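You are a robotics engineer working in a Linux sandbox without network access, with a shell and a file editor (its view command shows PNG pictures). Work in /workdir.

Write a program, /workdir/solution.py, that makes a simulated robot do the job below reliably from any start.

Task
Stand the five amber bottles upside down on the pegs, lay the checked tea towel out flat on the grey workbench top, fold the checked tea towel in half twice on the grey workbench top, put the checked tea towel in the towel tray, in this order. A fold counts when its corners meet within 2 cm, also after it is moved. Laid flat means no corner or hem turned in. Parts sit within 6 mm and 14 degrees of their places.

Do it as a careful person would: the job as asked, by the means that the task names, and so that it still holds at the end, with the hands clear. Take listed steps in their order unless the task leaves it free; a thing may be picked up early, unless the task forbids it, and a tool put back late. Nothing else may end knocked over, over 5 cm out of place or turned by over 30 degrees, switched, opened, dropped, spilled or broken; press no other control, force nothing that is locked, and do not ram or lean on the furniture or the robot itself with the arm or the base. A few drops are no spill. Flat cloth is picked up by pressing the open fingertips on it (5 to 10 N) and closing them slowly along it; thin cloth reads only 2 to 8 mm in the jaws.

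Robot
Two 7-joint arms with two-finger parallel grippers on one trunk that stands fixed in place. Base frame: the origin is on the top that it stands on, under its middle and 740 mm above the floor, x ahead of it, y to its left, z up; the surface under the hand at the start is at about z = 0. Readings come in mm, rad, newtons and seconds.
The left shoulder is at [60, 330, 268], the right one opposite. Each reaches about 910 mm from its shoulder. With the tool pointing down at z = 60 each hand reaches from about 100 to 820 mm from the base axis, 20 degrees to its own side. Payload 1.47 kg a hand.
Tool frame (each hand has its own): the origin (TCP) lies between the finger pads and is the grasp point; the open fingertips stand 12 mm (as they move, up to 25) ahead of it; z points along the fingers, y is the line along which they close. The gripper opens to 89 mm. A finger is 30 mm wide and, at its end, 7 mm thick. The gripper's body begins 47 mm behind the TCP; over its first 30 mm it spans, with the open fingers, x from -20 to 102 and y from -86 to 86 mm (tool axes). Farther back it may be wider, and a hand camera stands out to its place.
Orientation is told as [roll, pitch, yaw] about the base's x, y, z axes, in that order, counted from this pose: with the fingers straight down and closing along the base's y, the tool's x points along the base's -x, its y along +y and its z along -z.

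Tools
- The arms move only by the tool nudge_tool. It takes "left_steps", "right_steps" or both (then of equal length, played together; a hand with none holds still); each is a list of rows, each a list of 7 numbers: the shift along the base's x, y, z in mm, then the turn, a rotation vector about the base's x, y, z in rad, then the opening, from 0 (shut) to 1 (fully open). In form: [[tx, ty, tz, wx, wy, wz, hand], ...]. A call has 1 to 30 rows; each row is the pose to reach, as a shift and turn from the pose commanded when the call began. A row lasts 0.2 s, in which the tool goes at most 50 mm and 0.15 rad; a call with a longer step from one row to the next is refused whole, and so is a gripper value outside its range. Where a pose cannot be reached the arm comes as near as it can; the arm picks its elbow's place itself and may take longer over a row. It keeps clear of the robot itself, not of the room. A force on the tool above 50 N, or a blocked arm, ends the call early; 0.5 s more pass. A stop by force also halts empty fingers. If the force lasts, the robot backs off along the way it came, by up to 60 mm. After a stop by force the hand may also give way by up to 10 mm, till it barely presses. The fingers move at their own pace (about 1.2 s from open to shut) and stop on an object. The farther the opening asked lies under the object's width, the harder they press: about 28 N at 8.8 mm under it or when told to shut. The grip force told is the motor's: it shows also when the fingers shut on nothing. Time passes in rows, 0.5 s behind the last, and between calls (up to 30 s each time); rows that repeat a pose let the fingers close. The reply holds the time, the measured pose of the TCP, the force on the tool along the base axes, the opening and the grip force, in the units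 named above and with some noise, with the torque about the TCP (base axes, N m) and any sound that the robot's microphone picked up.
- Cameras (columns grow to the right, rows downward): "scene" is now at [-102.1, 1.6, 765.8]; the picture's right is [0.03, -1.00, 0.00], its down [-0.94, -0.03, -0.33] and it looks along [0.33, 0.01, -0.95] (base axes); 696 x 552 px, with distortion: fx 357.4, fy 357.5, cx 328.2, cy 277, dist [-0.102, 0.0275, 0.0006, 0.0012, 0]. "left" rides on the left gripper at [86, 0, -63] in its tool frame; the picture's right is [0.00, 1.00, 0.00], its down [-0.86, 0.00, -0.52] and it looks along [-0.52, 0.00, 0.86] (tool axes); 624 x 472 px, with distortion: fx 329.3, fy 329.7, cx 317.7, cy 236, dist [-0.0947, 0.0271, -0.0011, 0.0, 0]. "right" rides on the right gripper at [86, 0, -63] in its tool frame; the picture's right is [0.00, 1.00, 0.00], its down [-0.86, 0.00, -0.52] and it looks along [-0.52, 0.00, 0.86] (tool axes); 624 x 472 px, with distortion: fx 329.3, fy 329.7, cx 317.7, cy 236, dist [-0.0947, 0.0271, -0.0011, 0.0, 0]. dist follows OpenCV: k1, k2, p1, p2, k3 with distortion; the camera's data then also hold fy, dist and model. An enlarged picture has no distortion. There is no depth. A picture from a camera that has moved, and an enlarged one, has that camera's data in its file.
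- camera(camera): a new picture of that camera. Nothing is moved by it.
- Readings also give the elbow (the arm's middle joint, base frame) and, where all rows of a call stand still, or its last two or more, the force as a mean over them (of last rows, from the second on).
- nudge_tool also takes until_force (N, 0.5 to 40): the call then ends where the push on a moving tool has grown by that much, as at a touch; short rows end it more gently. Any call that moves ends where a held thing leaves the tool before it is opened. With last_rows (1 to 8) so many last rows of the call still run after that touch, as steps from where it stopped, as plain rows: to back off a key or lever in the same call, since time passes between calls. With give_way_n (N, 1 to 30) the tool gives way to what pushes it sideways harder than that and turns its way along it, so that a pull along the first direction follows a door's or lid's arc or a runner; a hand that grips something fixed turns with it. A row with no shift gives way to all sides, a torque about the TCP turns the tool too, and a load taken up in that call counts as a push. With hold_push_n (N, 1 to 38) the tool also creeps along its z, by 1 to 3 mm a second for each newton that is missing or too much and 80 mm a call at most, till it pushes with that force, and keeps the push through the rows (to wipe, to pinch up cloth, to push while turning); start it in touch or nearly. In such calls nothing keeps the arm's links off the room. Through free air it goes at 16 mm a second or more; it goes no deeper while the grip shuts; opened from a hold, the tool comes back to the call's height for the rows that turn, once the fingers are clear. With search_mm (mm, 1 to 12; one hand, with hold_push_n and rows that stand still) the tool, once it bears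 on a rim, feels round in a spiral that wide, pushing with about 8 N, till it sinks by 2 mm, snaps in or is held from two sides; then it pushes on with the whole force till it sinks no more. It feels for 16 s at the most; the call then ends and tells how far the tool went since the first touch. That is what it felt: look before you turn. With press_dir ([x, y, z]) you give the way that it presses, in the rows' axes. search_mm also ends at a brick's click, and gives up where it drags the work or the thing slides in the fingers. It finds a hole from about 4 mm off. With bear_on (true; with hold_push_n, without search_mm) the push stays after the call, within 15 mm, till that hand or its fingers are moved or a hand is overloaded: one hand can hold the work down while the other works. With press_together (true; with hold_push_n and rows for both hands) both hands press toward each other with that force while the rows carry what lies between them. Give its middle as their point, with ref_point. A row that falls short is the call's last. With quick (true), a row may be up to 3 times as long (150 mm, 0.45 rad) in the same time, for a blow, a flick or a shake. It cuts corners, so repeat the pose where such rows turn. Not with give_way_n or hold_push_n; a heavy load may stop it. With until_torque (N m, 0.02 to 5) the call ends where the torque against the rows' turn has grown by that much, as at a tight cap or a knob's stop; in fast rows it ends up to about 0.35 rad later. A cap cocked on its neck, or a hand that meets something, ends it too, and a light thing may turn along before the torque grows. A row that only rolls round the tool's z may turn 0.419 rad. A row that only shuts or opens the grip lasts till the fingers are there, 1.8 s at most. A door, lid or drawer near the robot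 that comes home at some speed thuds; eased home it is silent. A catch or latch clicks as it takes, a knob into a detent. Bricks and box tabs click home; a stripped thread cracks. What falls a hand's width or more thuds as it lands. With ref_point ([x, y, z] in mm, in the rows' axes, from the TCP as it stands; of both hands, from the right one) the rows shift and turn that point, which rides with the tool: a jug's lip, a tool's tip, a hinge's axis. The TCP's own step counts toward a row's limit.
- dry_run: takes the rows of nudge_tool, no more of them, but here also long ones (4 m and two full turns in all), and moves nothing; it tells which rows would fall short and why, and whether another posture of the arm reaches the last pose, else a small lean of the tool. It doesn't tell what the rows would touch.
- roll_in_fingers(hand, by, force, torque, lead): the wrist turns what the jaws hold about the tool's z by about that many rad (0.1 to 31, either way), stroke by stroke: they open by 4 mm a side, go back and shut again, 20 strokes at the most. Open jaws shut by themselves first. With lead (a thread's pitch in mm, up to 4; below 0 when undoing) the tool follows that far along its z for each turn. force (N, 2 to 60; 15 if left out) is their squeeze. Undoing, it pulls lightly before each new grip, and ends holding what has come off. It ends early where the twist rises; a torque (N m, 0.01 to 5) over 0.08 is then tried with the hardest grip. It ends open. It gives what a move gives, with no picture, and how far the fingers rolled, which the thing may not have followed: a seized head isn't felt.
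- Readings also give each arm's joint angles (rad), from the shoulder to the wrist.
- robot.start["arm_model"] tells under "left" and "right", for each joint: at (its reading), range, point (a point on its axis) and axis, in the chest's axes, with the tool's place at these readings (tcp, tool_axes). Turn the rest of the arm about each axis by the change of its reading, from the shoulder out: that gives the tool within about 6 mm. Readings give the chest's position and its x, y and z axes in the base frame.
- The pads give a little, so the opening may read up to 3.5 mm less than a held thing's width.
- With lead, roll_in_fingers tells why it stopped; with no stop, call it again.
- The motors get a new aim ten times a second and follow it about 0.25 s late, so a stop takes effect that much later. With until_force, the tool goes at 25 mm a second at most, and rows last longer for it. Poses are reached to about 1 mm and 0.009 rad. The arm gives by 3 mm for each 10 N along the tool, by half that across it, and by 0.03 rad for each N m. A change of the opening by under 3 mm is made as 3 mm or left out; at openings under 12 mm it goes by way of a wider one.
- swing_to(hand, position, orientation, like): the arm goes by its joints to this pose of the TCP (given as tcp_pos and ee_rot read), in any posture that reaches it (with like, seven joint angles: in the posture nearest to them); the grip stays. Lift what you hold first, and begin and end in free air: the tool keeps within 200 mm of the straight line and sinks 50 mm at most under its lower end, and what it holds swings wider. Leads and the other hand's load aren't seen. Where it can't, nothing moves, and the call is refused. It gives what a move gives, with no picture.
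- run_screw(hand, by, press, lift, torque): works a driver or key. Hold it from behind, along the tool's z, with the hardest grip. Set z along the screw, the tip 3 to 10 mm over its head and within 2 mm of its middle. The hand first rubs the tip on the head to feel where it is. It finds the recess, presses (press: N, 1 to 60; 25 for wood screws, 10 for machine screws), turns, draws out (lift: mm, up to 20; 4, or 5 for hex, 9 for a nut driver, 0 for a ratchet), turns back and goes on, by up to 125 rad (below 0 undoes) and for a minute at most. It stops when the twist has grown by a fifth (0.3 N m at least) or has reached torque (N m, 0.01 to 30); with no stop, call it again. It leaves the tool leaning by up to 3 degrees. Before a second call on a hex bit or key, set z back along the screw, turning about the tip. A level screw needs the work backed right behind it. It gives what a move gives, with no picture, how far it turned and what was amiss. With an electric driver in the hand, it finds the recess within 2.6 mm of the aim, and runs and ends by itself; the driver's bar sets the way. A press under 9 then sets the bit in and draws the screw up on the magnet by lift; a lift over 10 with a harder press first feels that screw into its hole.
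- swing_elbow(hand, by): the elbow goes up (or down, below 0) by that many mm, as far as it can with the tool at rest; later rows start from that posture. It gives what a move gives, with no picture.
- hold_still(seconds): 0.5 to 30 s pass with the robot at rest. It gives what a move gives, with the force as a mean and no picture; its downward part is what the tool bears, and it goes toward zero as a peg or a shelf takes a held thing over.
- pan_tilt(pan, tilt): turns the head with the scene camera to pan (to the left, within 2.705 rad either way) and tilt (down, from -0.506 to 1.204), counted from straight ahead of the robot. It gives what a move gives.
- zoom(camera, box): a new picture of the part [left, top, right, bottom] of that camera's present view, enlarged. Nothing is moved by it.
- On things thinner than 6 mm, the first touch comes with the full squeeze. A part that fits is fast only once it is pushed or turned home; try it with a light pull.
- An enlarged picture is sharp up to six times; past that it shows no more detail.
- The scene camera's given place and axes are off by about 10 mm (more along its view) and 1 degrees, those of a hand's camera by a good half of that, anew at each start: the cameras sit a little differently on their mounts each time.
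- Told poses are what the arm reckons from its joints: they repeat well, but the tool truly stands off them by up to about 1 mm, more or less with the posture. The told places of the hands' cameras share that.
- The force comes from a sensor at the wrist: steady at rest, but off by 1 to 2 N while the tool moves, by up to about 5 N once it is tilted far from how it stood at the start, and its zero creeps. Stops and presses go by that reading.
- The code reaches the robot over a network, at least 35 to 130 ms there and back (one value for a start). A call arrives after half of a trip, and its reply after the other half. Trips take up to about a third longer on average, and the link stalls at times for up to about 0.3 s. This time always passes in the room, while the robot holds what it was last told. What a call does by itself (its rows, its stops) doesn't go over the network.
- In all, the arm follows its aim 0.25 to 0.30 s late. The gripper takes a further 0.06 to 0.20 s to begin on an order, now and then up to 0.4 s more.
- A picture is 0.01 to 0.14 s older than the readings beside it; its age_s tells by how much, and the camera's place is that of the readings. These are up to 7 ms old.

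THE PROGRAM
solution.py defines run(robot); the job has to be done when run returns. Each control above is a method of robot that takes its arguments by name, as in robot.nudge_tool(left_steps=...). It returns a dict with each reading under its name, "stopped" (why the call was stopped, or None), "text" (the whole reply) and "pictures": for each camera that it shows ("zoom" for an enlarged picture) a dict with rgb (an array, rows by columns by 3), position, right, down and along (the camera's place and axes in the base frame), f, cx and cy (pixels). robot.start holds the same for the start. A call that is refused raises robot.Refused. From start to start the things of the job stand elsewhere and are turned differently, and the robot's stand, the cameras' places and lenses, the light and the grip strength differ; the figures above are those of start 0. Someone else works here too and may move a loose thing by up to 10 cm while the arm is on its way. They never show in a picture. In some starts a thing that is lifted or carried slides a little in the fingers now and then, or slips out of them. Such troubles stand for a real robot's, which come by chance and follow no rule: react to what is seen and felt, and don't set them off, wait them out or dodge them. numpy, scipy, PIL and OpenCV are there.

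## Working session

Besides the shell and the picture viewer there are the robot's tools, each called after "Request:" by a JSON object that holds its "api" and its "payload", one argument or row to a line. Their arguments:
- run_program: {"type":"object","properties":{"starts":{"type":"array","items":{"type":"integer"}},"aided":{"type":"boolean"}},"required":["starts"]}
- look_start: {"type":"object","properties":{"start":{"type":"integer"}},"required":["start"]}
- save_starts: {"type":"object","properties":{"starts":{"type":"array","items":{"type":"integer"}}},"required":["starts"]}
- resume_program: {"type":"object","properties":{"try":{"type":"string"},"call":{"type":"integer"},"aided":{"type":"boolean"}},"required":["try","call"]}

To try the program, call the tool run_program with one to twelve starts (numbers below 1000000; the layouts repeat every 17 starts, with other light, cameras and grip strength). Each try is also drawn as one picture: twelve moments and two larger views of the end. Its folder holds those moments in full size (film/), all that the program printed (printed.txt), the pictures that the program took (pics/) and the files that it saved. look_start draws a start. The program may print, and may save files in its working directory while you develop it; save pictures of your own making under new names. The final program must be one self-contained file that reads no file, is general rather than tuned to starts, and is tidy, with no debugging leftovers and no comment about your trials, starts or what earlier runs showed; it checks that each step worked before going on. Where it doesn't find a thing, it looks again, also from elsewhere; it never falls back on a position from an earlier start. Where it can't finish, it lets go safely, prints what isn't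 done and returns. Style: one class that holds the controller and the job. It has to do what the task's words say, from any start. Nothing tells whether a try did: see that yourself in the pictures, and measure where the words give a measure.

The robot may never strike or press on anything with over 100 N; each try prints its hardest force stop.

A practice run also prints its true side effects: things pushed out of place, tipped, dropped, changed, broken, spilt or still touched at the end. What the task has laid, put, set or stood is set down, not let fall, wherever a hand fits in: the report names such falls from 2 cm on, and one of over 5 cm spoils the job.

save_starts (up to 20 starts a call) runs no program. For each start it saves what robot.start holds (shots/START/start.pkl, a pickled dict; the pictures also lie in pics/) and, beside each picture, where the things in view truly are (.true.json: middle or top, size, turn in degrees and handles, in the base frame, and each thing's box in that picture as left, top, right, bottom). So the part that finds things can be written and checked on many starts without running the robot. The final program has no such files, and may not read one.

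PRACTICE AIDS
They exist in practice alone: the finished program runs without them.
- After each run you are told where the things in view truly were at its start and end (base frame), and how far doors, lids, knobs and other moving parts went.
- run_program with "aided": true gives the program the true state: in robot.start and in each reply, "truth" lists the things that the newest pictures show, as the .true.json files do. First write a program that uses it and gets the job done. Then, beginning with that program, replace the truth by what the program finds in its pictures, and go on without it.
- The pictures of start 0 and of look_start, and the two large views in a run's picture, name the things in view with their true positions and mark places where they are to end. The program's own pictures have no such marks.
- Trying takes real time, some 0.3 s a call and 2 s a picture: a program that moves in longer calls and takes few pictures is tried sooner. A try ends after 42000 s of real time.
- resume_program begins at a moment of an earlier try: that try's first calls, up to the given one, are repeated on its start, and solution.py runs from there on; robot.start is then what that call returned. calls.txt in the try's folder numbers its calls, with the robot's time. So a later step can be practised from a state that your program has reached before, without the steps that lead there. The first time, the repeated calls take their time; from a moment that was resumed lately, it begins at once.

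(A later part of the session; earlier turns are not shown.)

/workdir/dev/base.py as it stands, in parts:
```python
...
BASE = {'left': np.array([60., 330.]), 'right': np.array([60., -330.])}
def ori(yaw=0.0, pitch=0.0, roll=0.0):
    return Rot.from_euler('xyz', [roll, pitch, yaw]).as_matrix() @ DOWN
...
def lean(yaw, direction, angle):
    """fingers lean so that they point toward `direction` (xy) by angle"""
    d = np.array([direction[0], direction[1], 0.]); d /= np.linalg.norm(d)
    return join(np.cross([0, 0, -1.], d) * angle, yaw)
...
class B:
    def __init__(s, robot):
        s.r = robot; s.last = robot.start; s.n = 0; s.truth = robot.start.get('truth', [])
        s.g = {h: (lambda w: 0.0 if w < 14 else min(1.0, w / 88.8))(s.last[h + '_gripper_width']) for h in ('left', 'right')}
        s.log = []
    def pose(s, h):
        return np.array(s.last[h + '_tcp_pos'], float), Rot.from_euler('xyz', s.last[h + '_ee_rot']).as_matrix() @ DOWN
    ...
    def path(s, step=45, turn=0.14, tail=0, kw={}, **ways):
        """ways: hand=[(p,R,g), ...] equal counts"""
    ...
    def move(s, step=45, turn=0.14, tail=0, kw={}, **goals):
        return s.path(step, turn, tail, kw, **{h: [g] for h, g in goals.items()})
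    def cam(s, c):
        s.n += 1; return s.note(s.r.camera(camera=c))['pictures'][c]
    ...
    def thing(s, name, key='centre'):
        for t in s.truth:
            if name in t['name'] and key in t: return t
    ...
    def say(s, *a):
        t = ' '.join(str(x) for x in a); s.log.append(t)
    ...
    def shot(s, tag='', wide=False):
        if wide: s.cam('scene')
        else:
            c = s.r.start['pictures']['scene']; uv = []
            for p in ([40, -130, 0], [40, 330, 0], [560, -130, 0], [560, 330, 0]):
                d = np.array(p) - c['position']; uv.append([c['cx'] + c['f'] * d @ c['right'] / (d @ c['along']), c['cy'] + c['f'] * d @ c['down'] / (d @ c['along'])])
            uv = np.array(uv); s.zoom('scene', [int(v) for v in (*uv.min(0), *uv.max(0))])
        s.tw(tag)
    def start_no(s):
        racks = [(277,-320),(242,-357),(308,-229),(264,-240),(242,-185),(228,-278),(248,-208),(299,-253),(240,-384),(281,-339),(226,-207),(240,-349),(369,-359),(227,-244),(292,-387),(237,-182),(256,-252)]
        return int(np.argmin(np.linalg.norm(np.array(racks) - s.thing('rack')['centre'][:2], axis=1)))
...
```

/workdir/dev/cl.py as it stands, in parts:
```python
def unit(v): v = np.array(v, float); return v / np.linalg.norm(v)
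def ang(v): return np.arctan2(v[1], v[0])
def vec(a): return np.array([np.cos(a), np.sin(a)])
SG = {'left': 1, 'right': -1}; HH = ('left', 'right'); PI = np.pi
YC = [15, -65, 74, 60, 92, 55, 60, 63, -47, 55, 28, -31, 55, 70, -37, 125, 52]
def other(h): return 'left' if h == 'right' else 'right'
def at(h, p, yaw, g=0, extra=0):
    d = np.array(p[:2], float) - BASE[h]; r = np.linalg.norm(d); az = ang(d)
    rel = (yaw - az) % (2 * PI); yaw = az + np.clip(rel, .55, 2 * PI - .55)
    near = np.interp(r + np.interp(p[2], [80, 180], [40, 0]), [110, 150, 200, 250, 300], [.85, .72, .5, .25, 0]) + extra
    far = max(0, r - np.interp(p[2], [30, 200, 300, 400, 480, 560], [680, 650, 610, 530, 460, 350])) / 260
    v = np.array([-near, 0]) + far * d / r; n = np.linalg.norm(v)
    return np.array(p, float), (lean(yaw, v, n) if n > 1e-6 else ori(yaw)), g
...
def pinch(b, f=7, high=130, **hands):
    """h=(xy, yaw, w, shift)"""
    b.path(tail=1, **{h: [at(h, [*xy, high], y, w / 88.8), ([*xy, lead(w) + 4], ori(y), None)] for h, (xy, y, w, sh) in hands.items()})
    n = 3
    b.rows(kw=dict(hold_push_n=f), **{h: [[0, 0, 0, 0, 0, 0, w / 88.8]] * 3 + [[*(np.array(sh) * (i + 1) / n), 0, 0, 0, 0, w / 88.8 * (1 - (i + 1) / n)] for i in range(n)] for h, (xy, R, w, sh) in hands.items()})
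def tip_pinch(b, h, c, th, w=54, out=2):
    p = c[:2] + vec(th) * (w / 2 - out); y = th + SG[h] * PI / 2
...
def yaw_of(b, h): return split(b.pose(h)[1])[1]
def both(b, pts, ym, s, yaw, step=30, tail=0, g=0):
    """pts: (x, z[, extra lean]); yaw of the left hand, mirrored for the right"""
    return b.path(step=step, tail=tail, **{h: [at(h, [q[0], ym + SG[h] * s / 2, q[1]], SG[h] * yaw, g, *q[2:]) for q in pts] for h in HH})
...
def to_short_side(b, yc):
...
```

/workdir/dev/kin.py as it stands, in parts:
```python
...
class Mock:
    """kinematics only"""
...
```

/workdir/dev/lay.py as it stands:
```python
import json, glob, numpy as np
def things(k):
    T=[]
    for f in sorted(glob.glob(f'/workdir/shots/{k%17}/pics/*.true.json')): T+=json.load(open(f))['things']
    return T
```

View /tmp/a.png

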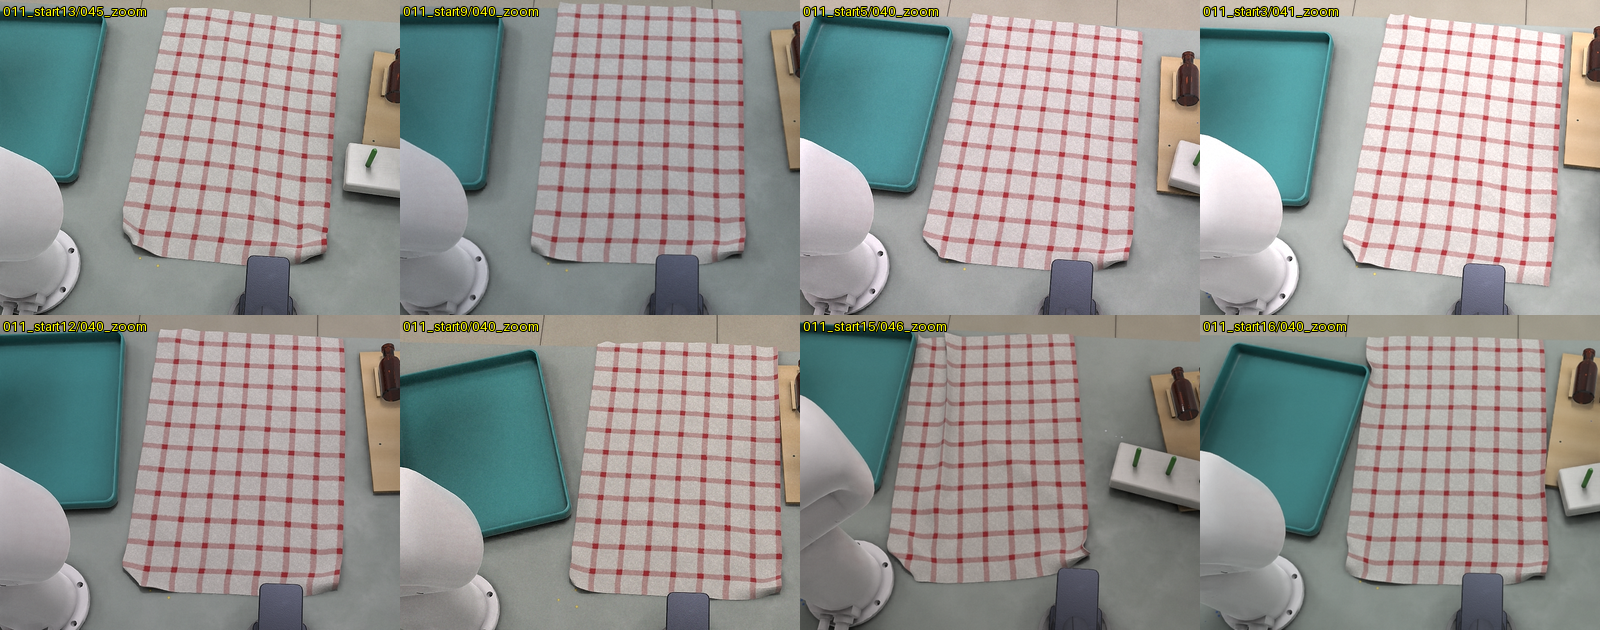

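View /tmp/b.png

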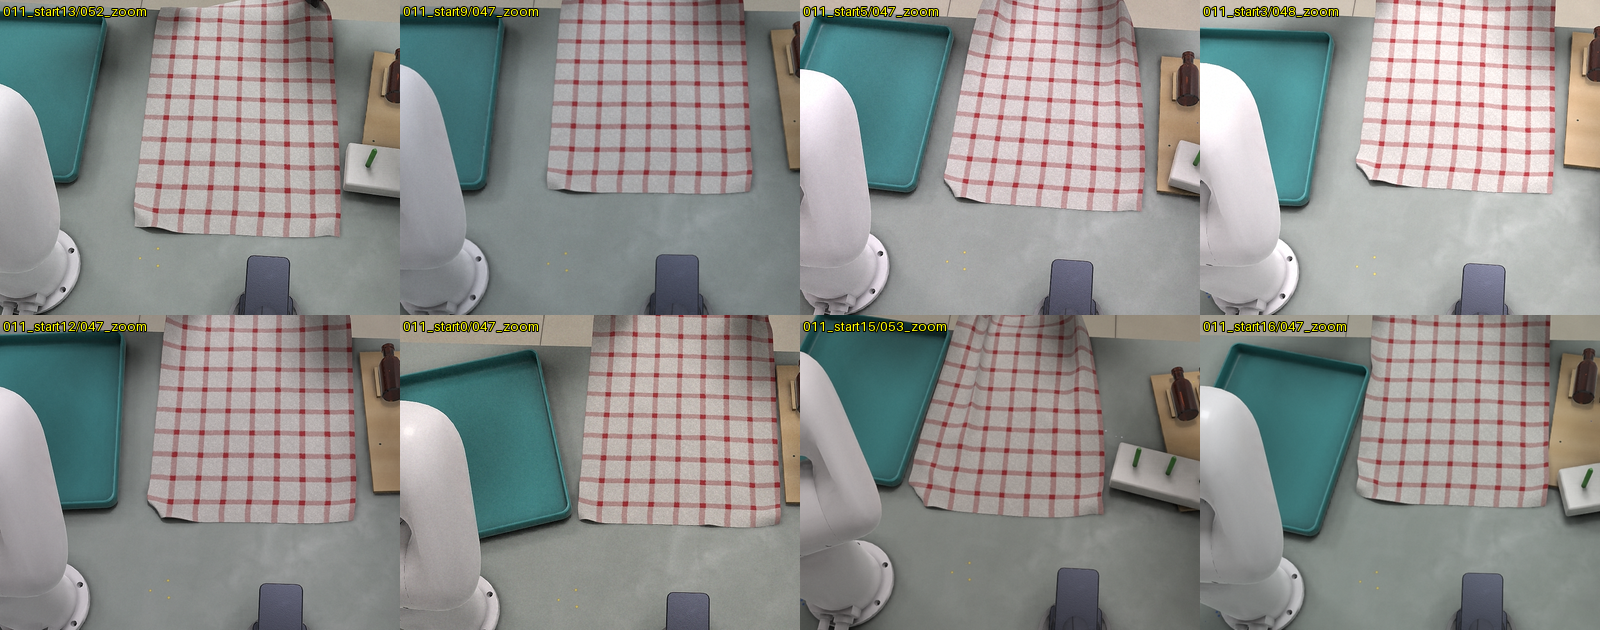

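```bash
cd /workdir; python3 -c "
import sys; sys.path.insert(0,'dev'); from lay import *
for k in range(17):
    T=things(k); g=lambda n:[t for t in T if n in t['name']][0]
    t=g('tray'); r=g('rack'); b=g('board'); w=g('workbench')
    print(k,{a:t[a] for a in t if a not in('name','box')}, r['centre'],r['yaw'],r['tilt'],w['top'],w['yaw'])
"; grep -E 'short|span' runs/011_start9/log.txt | cut -c1-200; tail -22 runs/011_start9/log.txt | cut -c1-230
```

```text
0 {'top': [328.0, 337.0, 4.0], 'size': [242.0, 302.0], 'yaw': 106.0} [277.0, -320.0, 52.0] -101.0 0 [123.0, 28.0, 0.0] 90.0
span 482
span 271
#24 t=64 short ([[541, -78, 424], [558, -85, 16], [550, 221, 9], [541, 192, 417]], 0.14, 438.0, '') w 2.4 2.8
#20 7 rows t=55.0 real 30  {'l': ([291.8, 86.4, 27.2], [-0.004, -0.006, 1.663], [-0.3, -0.3, 0.0], 53.5, [102.1, 292.2, 560.1], [0.08, 0.021, 0.724, 2.73, -0.049, 0.4, -0.628])}
#21 6 rows t=58.4 real 42  {'l': ([293.7, 84.2, 25.6], [-0.002, -0.004, 1.67], [1.1, 0.7, 6.5], 2.4, [108.0, 292.1, 558.9], [0.079, 0.038, 0.719, 2.721, -0.073, 0.394, -0.606])}
#22 15 rows t=62.0 real 45  {'l': ([537.4, 165.4, 436.5], [-0.031, -0.035, 0.447], [-0.3, -0.6, -0.4], 2.4, [148.1, 307.0, 552.2], [0.126, 0.134, 0.237, 1.29, -0.035, 1.674, -2.339]), 'r': ([540.0, -53.1, 440.2], [0.19, -0.128, -0
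#23 7 rows t=64.1 real 25 stopped in row 6 (right hand): the force on the tool changed by as much as was asked; the commanded pose now lies on the row's line, as far along as the tool go {'l': ([537.2, 190.6, 436.1], [-0.033, -0.0
span 271
#24 t=64 short ([[541, -78, 424], [558, -85, 16], [550, 221, 9], [541, 192, 417]], 0.14, 438.0, '') w 2.4 2.8
#25 23 rows t=69.5 real 60  {'l': ([147.8, 187.7, 51.8], [0.263, 0.495, 0.513], [0.1, -0.8, 0.0], 2.4, [16.0, 328.9, 561.8], [0.351, -0.305, 0.314, 2.932, 0.482, 1.031, -2.428]), 'r': ([148.8, -77.9, 52.3], [-0.045, 0.087, -0.459]
#27 t=70 held ([[144, -77, 37], [534, -100, 1], [544, 208, 8], [140, 189, 34]], 0.94, 57.0, '') w 2.4 2.4
#28 6 rows t=72.4 real 16  {'l': ([147.5, 187.4, 112.2], [0.258, 0.492, 0.515], [-0.1, -0.4, -0.4], 56.3, [-48.9, 351.1, 544.1], [0.326, -0.55, 0.293, 2.882, 0.443, 1.318, -2.379]), 'r': ([148.8, -77.0, 112.1], [-0.04, 0.089, -0.4
#29 15 rows t=76.0 real 10  {'l': ([469.9, 325.3, 299.9], [0.009, 0.009, 1.6], [-0.1, -0.3, -0.1], 56.3, [45.2, 320.0, 564.8], [-0.159, -0.23, 0.148, 2.072, 0.044, 1.306, -1.567]), 'r': ([470.1, -215.9, 299.9], [-0.009, 0.0, -1.59
#30 t=76 flat ([[105, -93, 2], [534, -100, 1], [544, 208, 8], [104, 206, 1]], 0.98, 18.0, '') w 56.3 55.6
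#31 11 rows t=79.1 real 11  {'l': ([526.8, 191.0, 26.5], [-0.004, -0.003, 2.323], [-0.1, -0.2, 0.0], 52.5, [224.1, 319.0, 515.9], [-0.033, 0.414, 0.321, 2.171, -0.239, 0.592, -0.356]), 'r': ([517.6, -81.6, 26.4], [0.005, 0.0, -2.3
#32 6 rows t=81.9 real 28  {'l': ([528.4, 171.3, 26.1], [-0.009, 0.0, 2.318], [-0.8, -0.9, 9.1], 3.1, [228.0, 313.0, 512.9], [0.005, 0.431, 0.321, 2.145, -0.251, 0.593, -0.316]), 'r': ([519.3, -61.4, 27.0], [0.003, 0.005, -2.388],
#34 t=82 far pinched ([[106, -92, 1], [518, -64, 2], [527, 173, 6], [117, 212, 1]], 0.95, 24.0, '') w 3.1 2.4
#35 6 rows t=84.0 real 20  {'l': ([618.2, 177.6, 54.0], [0.007, -0.002, 2.356], [-0.2, -0.1, -0.1], 2.1, [267.0, 314.0, 481.0], [0.003, 0.602, 0.3, 1.758, -0.223, 0.82, -0.375]), 'r': ([619.2, -68.7, 53.8], [-0.004, -0.003, -2.358
#36 t=84 dragged ([[202, -108, 1], [617, -71, 28], [617, 179, 35], [201, 196, 1]], 0.96, 50.0, '') w 2.1 2.4
#37 7 rows t=86.3 real 23  {'l': ([491.0, 165.5, 140.0], [-0.002, -0.003, 2.358], [-0.1, -0.2, -0.2], 2.1, [136.0, 312.0, 555.0], [-0.03, 0.094, 0.401, 2.206, -0.052, 0.852, -0.379]), 'r': ([491.3, -75.9, 140.5], [0.003, -0.007, -
#38 19 rows t=90.8 real 49  {'l': ([238.5, 161.1, 47.5], [-0.047, -0.066, -2.353], [0.3, -10.0, -0.1], 2.1, [-15.9, 317.0, 555.0], [0.229, -0.391, 0.6, 2.967, 0.508, 0.614, 1.141]), 'r': ([237.4, -72.4, 47.1], [-0.012, 0.0, 2.354]
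#40 t=91 over ([[199, -107, 1], [235, -71, 23], [236, 159, 30], [204, 197, 1]], 0.46, 43.0, '') w 2.1 2.8
#41 6 rows t=94.9 real 37  {'l': ([237.0, 164.4, 106.2], [-0.063, -0.065, -2.349], [-0.2, -0.6, 0.2], 56.3, [-80.9, 338.0, 530.1], [0.239, -0.642, 0.52, 2.906, 0.452, 0.935, 1.155]), 'r': ([236.5, -77.5, 105.6], [-0.007, 0.002, 2.
#42 22 rows t=99.9 real 15  {'l': ([469.9, 325.2, 299.0], [0.0, 0.0, 1.595], [-0.3, -0.1, -0.6], 56.3, [44.0, 341.9, 565.0], [0.201, -0.237, -0.169, 2.082, -0.04, 1.295, -1.497]), 'r': ([469.8, -215.4, 299.4], [0.006, 0.003, -1.6]
#43 t=100 fold1 ([[198, -107, 1], [238, -89, 13], [220, 176, 16], [204, 197, 1]], 0.47, 37.0, '') w 56.3 56.3Traceback (most recent call last):
  File "<string>", line 5, in <module>
    t=g('tray'); r=g('rack'); b=g('board'); w=g('workbench')
                                ~^^^^^^^^^
  File "<string>", line 4, in <lambda>
    T=things(k); g=lambda n:[t for t in T if n in t['name']][0]
                            ~~~~~~~~~~~~~~~~~~~~~~~~~~~~~~~~^^^
IndexError: list index out of range
```

```bash
cd /workdir; python3 -c "
import sys; sys.path.insert(0,'dev'); from lay import *
for k in range(17):
    T=things(k); g=lambda n:([t for t in T if n in t['name']]+[{}])[0]
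    t=g('tray'); r=g('rack'); w=g('workbench'); B={tuple(t['centre'][:2]):t['yaw'] for t in T if 'bottle' in t['name']}
    B=sorted(B.items(),key=lambda a:-a[0][1])
    print(k,t['top'][:2],t['yaw'],'rack', r['centre'],r['yaw'],r['tilt'],w.get('top'),w.get('yaw'),'bot',len(B),B[0],B[-1])
"
```

```text
0 [328.0, 337.0] 106.0 rack [277.0, -320.0, 52.0] -101.0 0 [123.0, 28.0, 0.0] 90.0 bot 5 ((448.0, -188.0), 91.0) ((452.0, -396.0), 91.0)
1 [302.0, 237.0] 82.0 rack [242.0, -357.0, 49.0] -90.0 12 [123.0, -72.0, 0.0] 90.0 bot 5 ((459.0, -279.0), 91.0) ((464.0, -487.0), 91.0)
2 [348.0, 373.0] 94.0 rack [308.0, -229.0, 52.0] -98.0 0 [123.0, 28.0, 0.0] 90.0 bot 5 ((445.0, -200.0), 82.0) ((415.0, -406.0), 82.0)
3 [324.0, 399.0] 91.0 rack [264.0, -240.0, 52.0] 164.0 0 [123.0, 28.0, 0.0] 90.0 bot 5 ((465.0, -169.0), 87.0) ((453.0, -377.0), 87.0)
4 [313.0, 382.0] 101.0 rack [242.0, -185.0, 52.0] -79.0 0 [123.0, 28.0, 0.0] 90.0 bot 5 ((405.0, -171.0), 81.0) ((372.0, -376.0), 81.0)
5 [348.0, 367.0] 87.0 rack [228.0, -278.0, 52.0] 76.0 0 [123.0, 28.0, 0.0] 90.0 bot 5 ((416.0, -173.0), 88.0) ((409.0, -381.0), 88.0)
6 [311.0, 337.0] 99.0 rack [248.0, -208.0, 52.0] 81.0 0 [123.0, 28.0, 0.0] 90.0 bot 5 ((433.0, -180.0), 88.0) ((425.0, -388.0), 88.0)
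7 [360.0, 373.0] 87.0 rack [299.0, -253.0, 52.0] 112.0 0 [123.0, 28.0, 0.0] 90.0 bot 5 ((425.0, -185.0), 96.0) ((445.0, -392.0), 96.0)
8 [307.0, 286.0] 85.0 rack [240.0, -384.0, 50.0] -96.0 11 [123.0, -72.0, 0.0] 90.0 bot 5 ((449.0, -285.0), 91.0) ((453.0, -493.0), 91.0)
9 [347.0, 418.0] 92.0 rack [281.0, -339.0, 52.0] 104.0 0 [123.0, 28.0, 0.0] 90.0 bot 5 ((441.0, -196.0), 94.0) ((456.0, -404.0), 94.0)
10 [340.0, 331.0] 102.0 rack [226.0, -207.0, 52.0] -173.0 0 [123.0, 28.0, 0.0] 90.0 bot 5 ((428.0, -173.0), 87.0) ((418.0, -381.0), 87.0)
11 [309.0, 267.0] 91.0 rack [240.0, -349.0, 52.0] 56.0 0 [123.0, -72.0, 0.0] 90.0 bot 5 ((453.0, -284.0), 78.0) ((411.0, -487.0), 78.0)
12 [354.0, 383.0] 95.0 rack [369.0, -359.0, 52.0] -86.0 0 [123.0, 28.0, 0.0] 90.0 bot 5 ((450.0, -165.0), 94.0) ((464.0, -373.0), 94.0)
13 [345.0, 426.0] 91.0 rack [227.0, -244.0, 52.0] -95.0 0 [123.0, 28.0, 0.0] 90.0 bot 5 ((407.0, -198.0), 82.0) ((378.0, -404.0), 82.0)
14 [318.0, 278.0] 94.0 rack [292.0, -387.0, 52.0] -103.0 0 [123.0, -72.0, 0.0] 90.0 bot 5 ((437.0, -259.0), 90.0) ((437.0, -467.0), 90.0)
15 [361.0, 438.0] 88.0 rack [237.0, -182.0, 52.0] 78.0 0 [123.0, 28.0, 0.0] 90.0 bot 5 ((405.0, -162.0), 100.0) ((440.0, -367.0), 100.0)
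16 [328.0, 350.0] 79.0 rack [256.0, -252.0, 52.0] 101.0 0 [123.0, 28.0, 0.0] 90.0 bot 5 ((443.0, -163.0), 82.0) ((413.0, -369.0), 82.0)
```

```bash
cd /workdir; python3 - <<'E'
s=open('dev/cl.py').read()
s=s.replace("rel = (yaw - az) % (2 * PI); yaw = az + np.clip(rel, .55, 2 * PI - .55)","yaw = az + SG[h] * np.clip((SG[h] * (yaw - az) + .4) % (2 * PI) - .4, .55, 2 * PI - .55)")
s=s.replace("""    n = 3
    b.rows(kw=dict(hold_push_n=f), **{h: [[0, 0, 0, 0, 0, 0, w / 88.8]] * 3 + [[*(np.array(sh) * (i + 1) / n), 0, 0, 0, 0, w / 88.8 * (1 - (i + 1) / n)] for i in range(n)] for h, (xy, R, w, sh) in hands.items()})""",
"""    n = 4
    b.rows(kw=dict(hold_push_n=f), **{h: [[0, 0, 0, 0, 0, 0, w / 88.8]] * 4 + [[*(np.array(sh) * min(1, (i + 1) / n)), 0, 0, 0, 0, w / 88.8 * max(0, 1 - (i + 1) / n)] for i in range(n + 2)] for h, (xy, R, w, sh) in hands.items()})""")
open('dev/cl.py','w').write(s)
s=open('dev/base.py').read()
s=s.replace("for p in ([40, -130, 0], [40, 330, 0], [560, -130, 0], [560, 330, 0]):","for p in ([40, s.yc - 190, 0], [40, s.yc + 250, 0], [560, s.yc - 190, 0], [560, s.yc + 250, 0]):").replace("s.log = []","s.log = []; s.yc = 60")
open('dev/base.py','w').write(s)
E
cat > dev/e9.py <<'E'
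def park(b, yc):
    b.path(**{h: [at(h, [400, yc + SG[h] * 150, 250], yaw_of(b, h), None), at(h, [470, yc + SG[h] * 270, 320], SG[h] * 1.6, None)] for h in HH})
def opening(b, hs, w, dz=70):
    b.rows(**{h: [[0, 0, 0, 0, 0, 0, w / 88.8]] + [[0, 0, z, 0, 0, 0, w / 88.8] for z in (10, 35, dz)] for h in hs})
def drag(b, x, ym, dx, yaw):
    g = 40 / 88.8
    b.path(tail=1, **{h: [at(h, [x, ym + SG[h] * 108, 110], yaw[h], g), at(h, [x, ym + SG[h] * 108, 27], yaw[h], g, .0)] for h in HH})
    rows = []
    for d in dx:
        x0 = rows[-1][0] if rows else 0; n = int(np.ceil(abs(d - x0) / 14)); rows += [[x0 + (d - x0) * (i + 1) / n, 0, 0, 0, 0, 0, g] for i in range(n)]
    b.rows(kw=dict(hold_push_n=5, press_dir=[0, 0, -1]), **{h: [[0, 0, 0, 0, 0, 0, g]] * 6 + rows + rows[-1:] for h in HH})
    b.path(**{h: [at(h, b.pose(h)[0] + [0, 0, 70], yaw[h], g)] for h in HH})
def job(b):
    k = b.start_no(); yc = b.yc = YC[k]
    i = [13, 9, 5, 3, 2, 7, 12, 0, 1, 8, 11, 14].index(k)
    s = to_short_side(b, yc)
    if s > 290: return
    if i % 3 != 2:
        both(b, [(420, 490), (270, 500, .3), (160, 490, .3)], yc, s, .45, 35, 2)
        b.shot('high', True)
        both(b, [(165, 455, .3), (215, 405, .3), (400, 215), (572, 40)], yc, s, .45, 25)
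        opening(b, HH, 60, 80)
        park(b, yc); b.shot('over'); c = b.corners(); near = np.argsort(c[:, 0])[:2]; xn = c[near, 0].mean()
        drag(b, xn + 45, c[near, 1].mean(), [72 - xn], dict(left=0, right=0))
    else:
        both(b, [(570, 330), (400, 160, .2), (300, 110, .3), (200, 80, .2), (140, 40, .1)], yc, s, .45)
        opening(b, HH, 56)
        park(b, yc); b.shot('over'); c = b.corners(); far = np.argsort(-c[:, 0])[:2]
        drag(b, 300, c[far, 1].mean(), [70, 0], dict(left=PI, right=PI))
    park(b, yc); b.shot('flat'); c = b.corners()
    far = sorted(np.argsort(-c[:, 0])[:2], key=lambda j: -c[j][1]); near = sorted(np.argsort(c[:, 0])[:2], key=lambda j: -c[j][1])
    if np.linalg.norm(c[far[0]] - c[far[1]]) < 240 or c[far][:, 0].min() < 400: return
    M = [(c[f][:2] + c[n][:2]) / 2 for f, n in zip(far, near)]; ey = unit(M[0] - M[1]); a0 = ang(ey) - PI / 2
    w = [60, 60, 60, 44][i % 4]; b.say('w1', w)
    P = {h: (m - SG[h] * ey * 22, a0 + SG[h] * PI / 2, w, [0, 0]) for h, m in zip(HH, M)}
    pinch(b, high=160, **P); s = np.linalg.norm(P['left'][0] - P['right'][0]); x = (M[0][0] + M[1][0]) / 2
    both(b, [(x, 150), (x + 60, 265), (520, 265)], yc, s, PI / 2, 30, 1)
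    b.shot('hang1', True)
    both(b, [(495, 228), (245, 34)], yc, s, PI / 2, 25)
    opening(b, HH, 70)
    park(b, yc); b.shot('fold1'); c = b.corners()
    if c[:, 0].min() < 380: return
    L = c[[far[0], near[0]], :2].mean(0); R = c[[far[1], near[1]], :2].mean(0); ey = unit(L - R); ex = np.array([ey[1], -ey[0]]); a0 = ang(ex); m = (L + R) / 2
    ins = [16, 20][i % 2]; w = [60, 76][i // 2 % 2]; b.say('ins', ins, 'w2', w)
    b.move(left=at('left', [280, yc + 200, 250], a0, w / 88.8), right=at('right', [470, yc - 200, 250], a0 + PI, w / 88.8))
    P = dict(right=(m - ex * ins, a0 + PI, w, [0, 0]), left=(m - ex * (222 - ins), a0, w, [0, 0]))
    pinch(b, high=160, **P); b.tw('p2')
    X = dict(right=450, left=450 - (222 - 2 * ins)); Y = dict(right=PI, left=0)
    def two(pts, step, tail=0): b.path(step=step, tail=tail, **{h: [([X[h], y, z], ori(Y[h]), 0) for y, z in pts] for h in HH})
    two([(m[1], 110), (m[1] - 20, 190), (yc - 120, 190)], 25, 1)
    b.shot('hang2', True)
    two([(yc - 100, 156), (yc + 75, 36)], 20)
    opening(b, HH, 76)
    b.move(left=at('left', [300, yc + 300, 250], 0, None), right=at('right', [470, yc - 200, 300], PI, None))
    b.move(left=at('left', [400, yc + 300, 300], PI / 2, None))
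    b.shot('fold2'); c = b.corners(); o = c[:, :2].mean(0)
    if np.linalg.norm(c[:, :2] - o, axis=1).max() > 90: return
    b.cam('scene'); T = b.thing('tray', 'top'); t = np.array(T['top'][:2]); ta = np.radians(T['yaw'] - 90)
    C = i // 4; b.say('carry', C); w = 70; out = [4, -12][i % 2]
    e, d, Lh = [(o + [-112, 155], PI / 2, 155), (o + [0, 78], 0, 225), (o + [-222, 78], PI, 225)][C]
    yaw = [PI, PI / 2, PI / 2][C]
    pinch(b, high=160, left=(e - vec(d) * (w / 2 - out), yaw, w, [0, 0])); p = b.pose('left')[0]; u = vec(d + ta); H = Lh - 10
    b.path(step=30, tail=1, left=[at('left', [*(p[:2] - vec(d) * 40), 120], yaw), at('left', [*(p[:2] - vec(d) * Lh * .6), H + 60], yaw), at('left', [*(t - u * (Lh / 2 + 20)), H + 60], yaw + ta)])
    b.shot('hang3', True)
    b.path(step=22, left=[at('left', [*(t - u * (Lh / 2 + 20)), H + 10], yaw + ta), at('left', [*(t + u * (Lh / 2 - 30)), 42], yaw + ta)])
    opening(b, ['left'], 66)
    b.move(left=at('left', [430, 80, 320], PI / 2, None))
    b.yc = t[1]; b.shot('tray')
E
cat dev/base.py dev/cl.py dev/e9.py > solution.py
cat > /tmp/mk.py <<'E'
import sys, os; sys.path.insert(0, '/workdir/dev'); from kin import *
from lay import things
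g = {}; exec(open('/workdir/solution.py').read(), g); os.chdir('/tmp')
B=g['B']; tag=['']
def tw(s,t=''): tag[0]=t
B.tw=tw; g['stretch']=lambda b,m,r: 480 if m>400 else 265
for k in map(int,sys.argv[2:]):
    yc=g['YC'][k]; j=k%2
    def corners(s):
        t=tag[0]
        if t=='': return np.array([[270,-32-(100 if k in(1,8,11,14) else 0),1],[0,0,0],[0,0,0],[0,0,0.]])
        if t=='tip': return np.array([[0,0,0],[0,0,0],[325,yc+130,0],[0,0,0.]])
        if t=='diag': return np.array([[0,0,0],[420+20*j-10,yc+80,150],[0,0,0],[420,yc-70,170.]])
        if t=='freed': return np.array([[0,0,0],[290,yc+10,0],[0,0,0],[290,yc+10,0.]])
        if t=='flat': return np.array([[72,yc+155,0],[520,yc+155,0],[520,yc-155,0],[72,yc-155,0.]])
        if t=='over': return np.array([[150,yc+155,0],[550,yc+155,0],[550,yc-155,0],[150,yc-155,0.]])
        if t=='fold1': return np.array([[450,yc+155,0],[450,yc+155,0],[450,yc-155,0],[450,yc-155,0.]])
        if t=='fold2': return np.array([[450,yc-60,0.]]*4)
    B.corners=corners; tag[0]=''
    m=Mock(k, sys.argv[1]=='v'); m.truth=m.start['truth']=things(k); print('--',k); g['run'](m)
E
python3 /tmp/mk.py q 13 5 2 0 1 8 14
```

```text
-- 13
30 {'LIMIT left': (10, 4)} l[117, 178, 27] r[117, -38, 27]
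45 {'GAP': (-2, 'wrist', 'fore')} l[260, -50, 190] r[450, -50, 190]
47 {'GAP': (2, 'wrist', 'fore')} l[260, 145, 36] r[450, 145, 36]
49 {'ELBOW': -109} l[300, 370, 250] r[470, -130, 300]
-- 5
43 {'GAP': (-6, 'wrist', 'fore')} l[260, -65, 190] r[450, -65, 190]
45 {'GAP': (0, 'wrist', 'fore')} l[260, 130, 36] r[450, 130, 36]
-- 2
30 {'LIMIT left': (10, 4)} l[117, 182, 27] r[117, -34, 27]
43 {'ELBOW': -101} l[244, 74, 26] r[434, 74, 26]
45 {'GAP': (0, 'wrist', 'fore')} l[260, -46, 190] r[450, -46, 190]
47 {'GAP': (5, 'wrist', 'fore')} l[260, 149, 36] r[450, 149, 36]
49 {'ELBOW': -113} l[300, 374, 250] r[470, -126, 300]
55 {'ELBOW': -108} l[216, 364, 275]
-- 0
43 {'GAP': (14, 'wrist', 'fore')} l[248, 15, 21] r[430, 15, 21]
45 {'GAP': (-25, 'wrist', 'fore')} l[268, -105, 190] r[450, -105, 190]
47 {'GAP': (-19, 'wrist', 'fore')} l[268, 90, 36] r[450, 90, 36]
-- 1
27 {'FAST left': 13} l[300, 43, 27] r[300, -173, 27]
32 {'FAST left': 9} l[296, 68, 26] r[296, -198, 26]
41 {'GAP': (1, 'wrist', 'fore')} l[244, -65, 25] r[434, -65, 25]
43 {'GAP': (-54, 'wrist', 'fore')} l[260, -185, 190] r[450, -185, 190]
45 {'GAP': (-46, 'wrist', 'fore')} l[260, 10, 36] r[450, 10, 36]
-- 8
30 {'LIMIT right': (10, 4)} l[117, 61, 27] r[117, -155, 27]
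43 {'GAP': (2, 'wrist', 'fore')} l[248, -47, 25] r[430, -47, 25]
45 {'GAP': (-52, 'wrist', 'fore')} l[268, -167, 190] r[450, -167, 190]
47 {'GAP': (-44, 'wrist', 'fore')} l[268, 28, 36] r[450, 28, 36]
-- 14
27 {'FAST left': 13} l[300, 71, 27] r[300, -145, 27]
29 {'FAST left': 0} l[300, 71, 97] r[300, -145, 97]
41 {'GAP': (8, 'wrist', 'fore')} l[248, -37, 21] r[430, -37, 21]
43 {'GAP': (-52, 'wrist', 'fore')} l[268, -157, 190] r[450, -157, 190]
45 {'GAP': (-43, 'wrist', 'fore')} l[268, 38, 36] r[450, 38, 36]
```

```bash
cd /workdir; python3 - <<'E'
s=open('dev/e9.py').read()
s=s.replace("""    b.path(tail=1, **{h: [at(h, [x, ym + SG[h] * 108, 110], yaw[h], g), at(h, [x, ym + SG[h] * 108, 27], yaw[h], g, .0)] for h in HH})""",
"""    a = max(np.interp(np.hypot(x + min(dx) - 60, ym + SG[h] * 108 - BASE[h][1]), [110, 150, 200, 250, 300], [.7, .6, .4, .2, 0]) for h in HH)
    R = {h: lean(yaw[h], [-1, 0], a) for h in HH}; z = 25 * np.cos(a) + 15 * np.sin(a) + 3; x += 25 * np.sin(a) - 15 * np.cos(a) * (a > .02)
    b.path(tail=1, **{h: [at(h, [x + 30, ym + SG[h] * 108, 110], yaw[h], g), ([x, ym + SG[h] * 108, z], R[h], g)] for h in HH})""")
s=s.replace("if i % 3 != 2:","if i not in (2, 5, 6):").replace("dict(left=PI, right=PI))\n    park","dict(left=0, right=0))\n    park")
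s=s.replace("""    b.move(left=at('left', [280, yc + 200, 250], a0, w / 88.8), right=at('right', [470, yc - 200, 250], a0 + PI, w / 88.8))
    P = dict(right=(m - ex * ins, a0 + PI, w, [0, 0]), left=(m - ex * (222 - ins), a0, w, [0, 0]))""",
"""    F = 'right' if yc > 0 else 'left'; N = other(F); sg = -SG[F]
    b.move(**{N: at(N, [300, yc + sg * 150, 250], a0, w / 88.8), F: at(F, [470, yc - sg * 200, 250], a0 + PI, w / 88.8)})
    P = {F: (m - ex * ins, a0 + PI, w, [0, 0]), N: (m - ex * (222 - ins), a0, w, [0, 0])}""")
s=s.replace("""X = dict(right=450, left=450 - (222 - 2 * ins)); Y = dict(right=PI, left=0)""","""X = {F: 460, N: 460 - (222 - 2 * ins)}; Y = {F: lean(PI, [-1, 0], .2), N: lean(0, [1, 0], .0)}; X[F] += 5""").replace("ori(Y[h]), 0) for y, z","Y[h], 0) for y, z")
s=s.replace("two([(m[1], 110), (m[1] - 20, 190), (yc - 120, 190)], 25, 1)","two([(m[1], 110), (m[1] - sg * 20, 180), (yc - sg * 95, 180)], 25, 1)").replace("two([(yc - 100, 156), (yc + 75, 36)], 20)","two([(yc - sg * 85, 156), (yc + sg * 85, 36)], 20)")
s=s.replace("""    b.move(left=at('left', [300, yc + 300, 250], 0, None), right=at('right', [470, yc - 200, 300], PI, None))
    b.move(left=at('left', [400, yc + 300, 300], PI / 2, None))""","""    b.move(**{N: at(N, [310, yc + sg * 200, 250], 0, None), F: at(F, [470, yc - sg * 220, 300], PI, None)})
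    b.move(**{N: at(N, [420, yc + sg * 280, 300], SG[N] * PI / 2, None)})""")
s=s.replace("[(o + [-112, 155], PI / 2, 155), (o + [0, 78], 0, 225), (o + [-222, 78], PI, 225)][C]","[(o + [-112, sg * 155], sg * PI / 2, 155), (o + [0, sg * 78], 0, 225), (o + [-222, sg * 78], PI, 225)][C]")
s=s.replace("C = i // 4;","C = i % 3;")
open('dev/e9.py','w').write(s)
E
cat dev/base.py dev/cl.py dev/e9.py > solution.py; sed -i 's/\[\[450,yc-60,0.\]\]/[[450,yc-60*np.sign(yc),0.]]/' /tmp/mk.py; python3 /tmp/mk.py q 13 9 5 3 2 7 12 0 1 8 11 14
```

```text
-- 13
-- 9
43 {'GAP': (23, 'wrist', 'fore')} l[248, 55, 25] r[430, 55, 25]
55 {'ELBOW': -113} l[215, 413, 275]
-- 5
51 {'ELBOW': -101} l[259, 73, 23]
-- 3
43 {'GAP': (24, 'wrist', 'fore')} l[248, 60, 21] r[430, 60, 21]
-- 2
-- 7
-- 12
51 {'FAST left': 15} l[338, 119, 23]
-- 0
43 {'GAP': (15, 'wrist', 'fore')} l[248, 15, 21] r[430, 15, 21]
45 {'GAP': (14, 'wrist', 'fore')} l[278, -80, 180] r[465, -80, 180]
47 {'GAP': (18, 'wrist', 'fore')} l[278, 100, 36] r[465, 100, 36]
-- 1
31 {'ELBOW': -120} l[117, 43, 102] r[117, -173, 102]
32 {'ELBOW': -116} l[470, 205, 320] r[470, -335, 320]
34 {'FAST left': 9} l[296, 68, 25] r[296, -198, 25]
-- 8
31 {'ELBOW': -105} l[115, 61, 102] r[115, -155, 102]
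32 {'ELBOW': -105} l[470, 223, 320] r[470, -317, 320]
34 {'FAST left': 9} l[296, 86, 26] r[296, -180, 26]
36 {'FAST left': 0} l[520, 86, 265] r[520, -180, 265]
-- 11
31 {'ELBOW': -118} l[113, 77, 102] r[113, -139, 102]
32 {'ELBOW': -117} l[470, 239, 320] r[470, -301, 320]
-- 14
31 {'ELBOW': -105} l[114, 71, 102] r[114, -145, 102]
32 {'ELBOW': -106} l[470, 233, 320] r[470, -307, 320]
```

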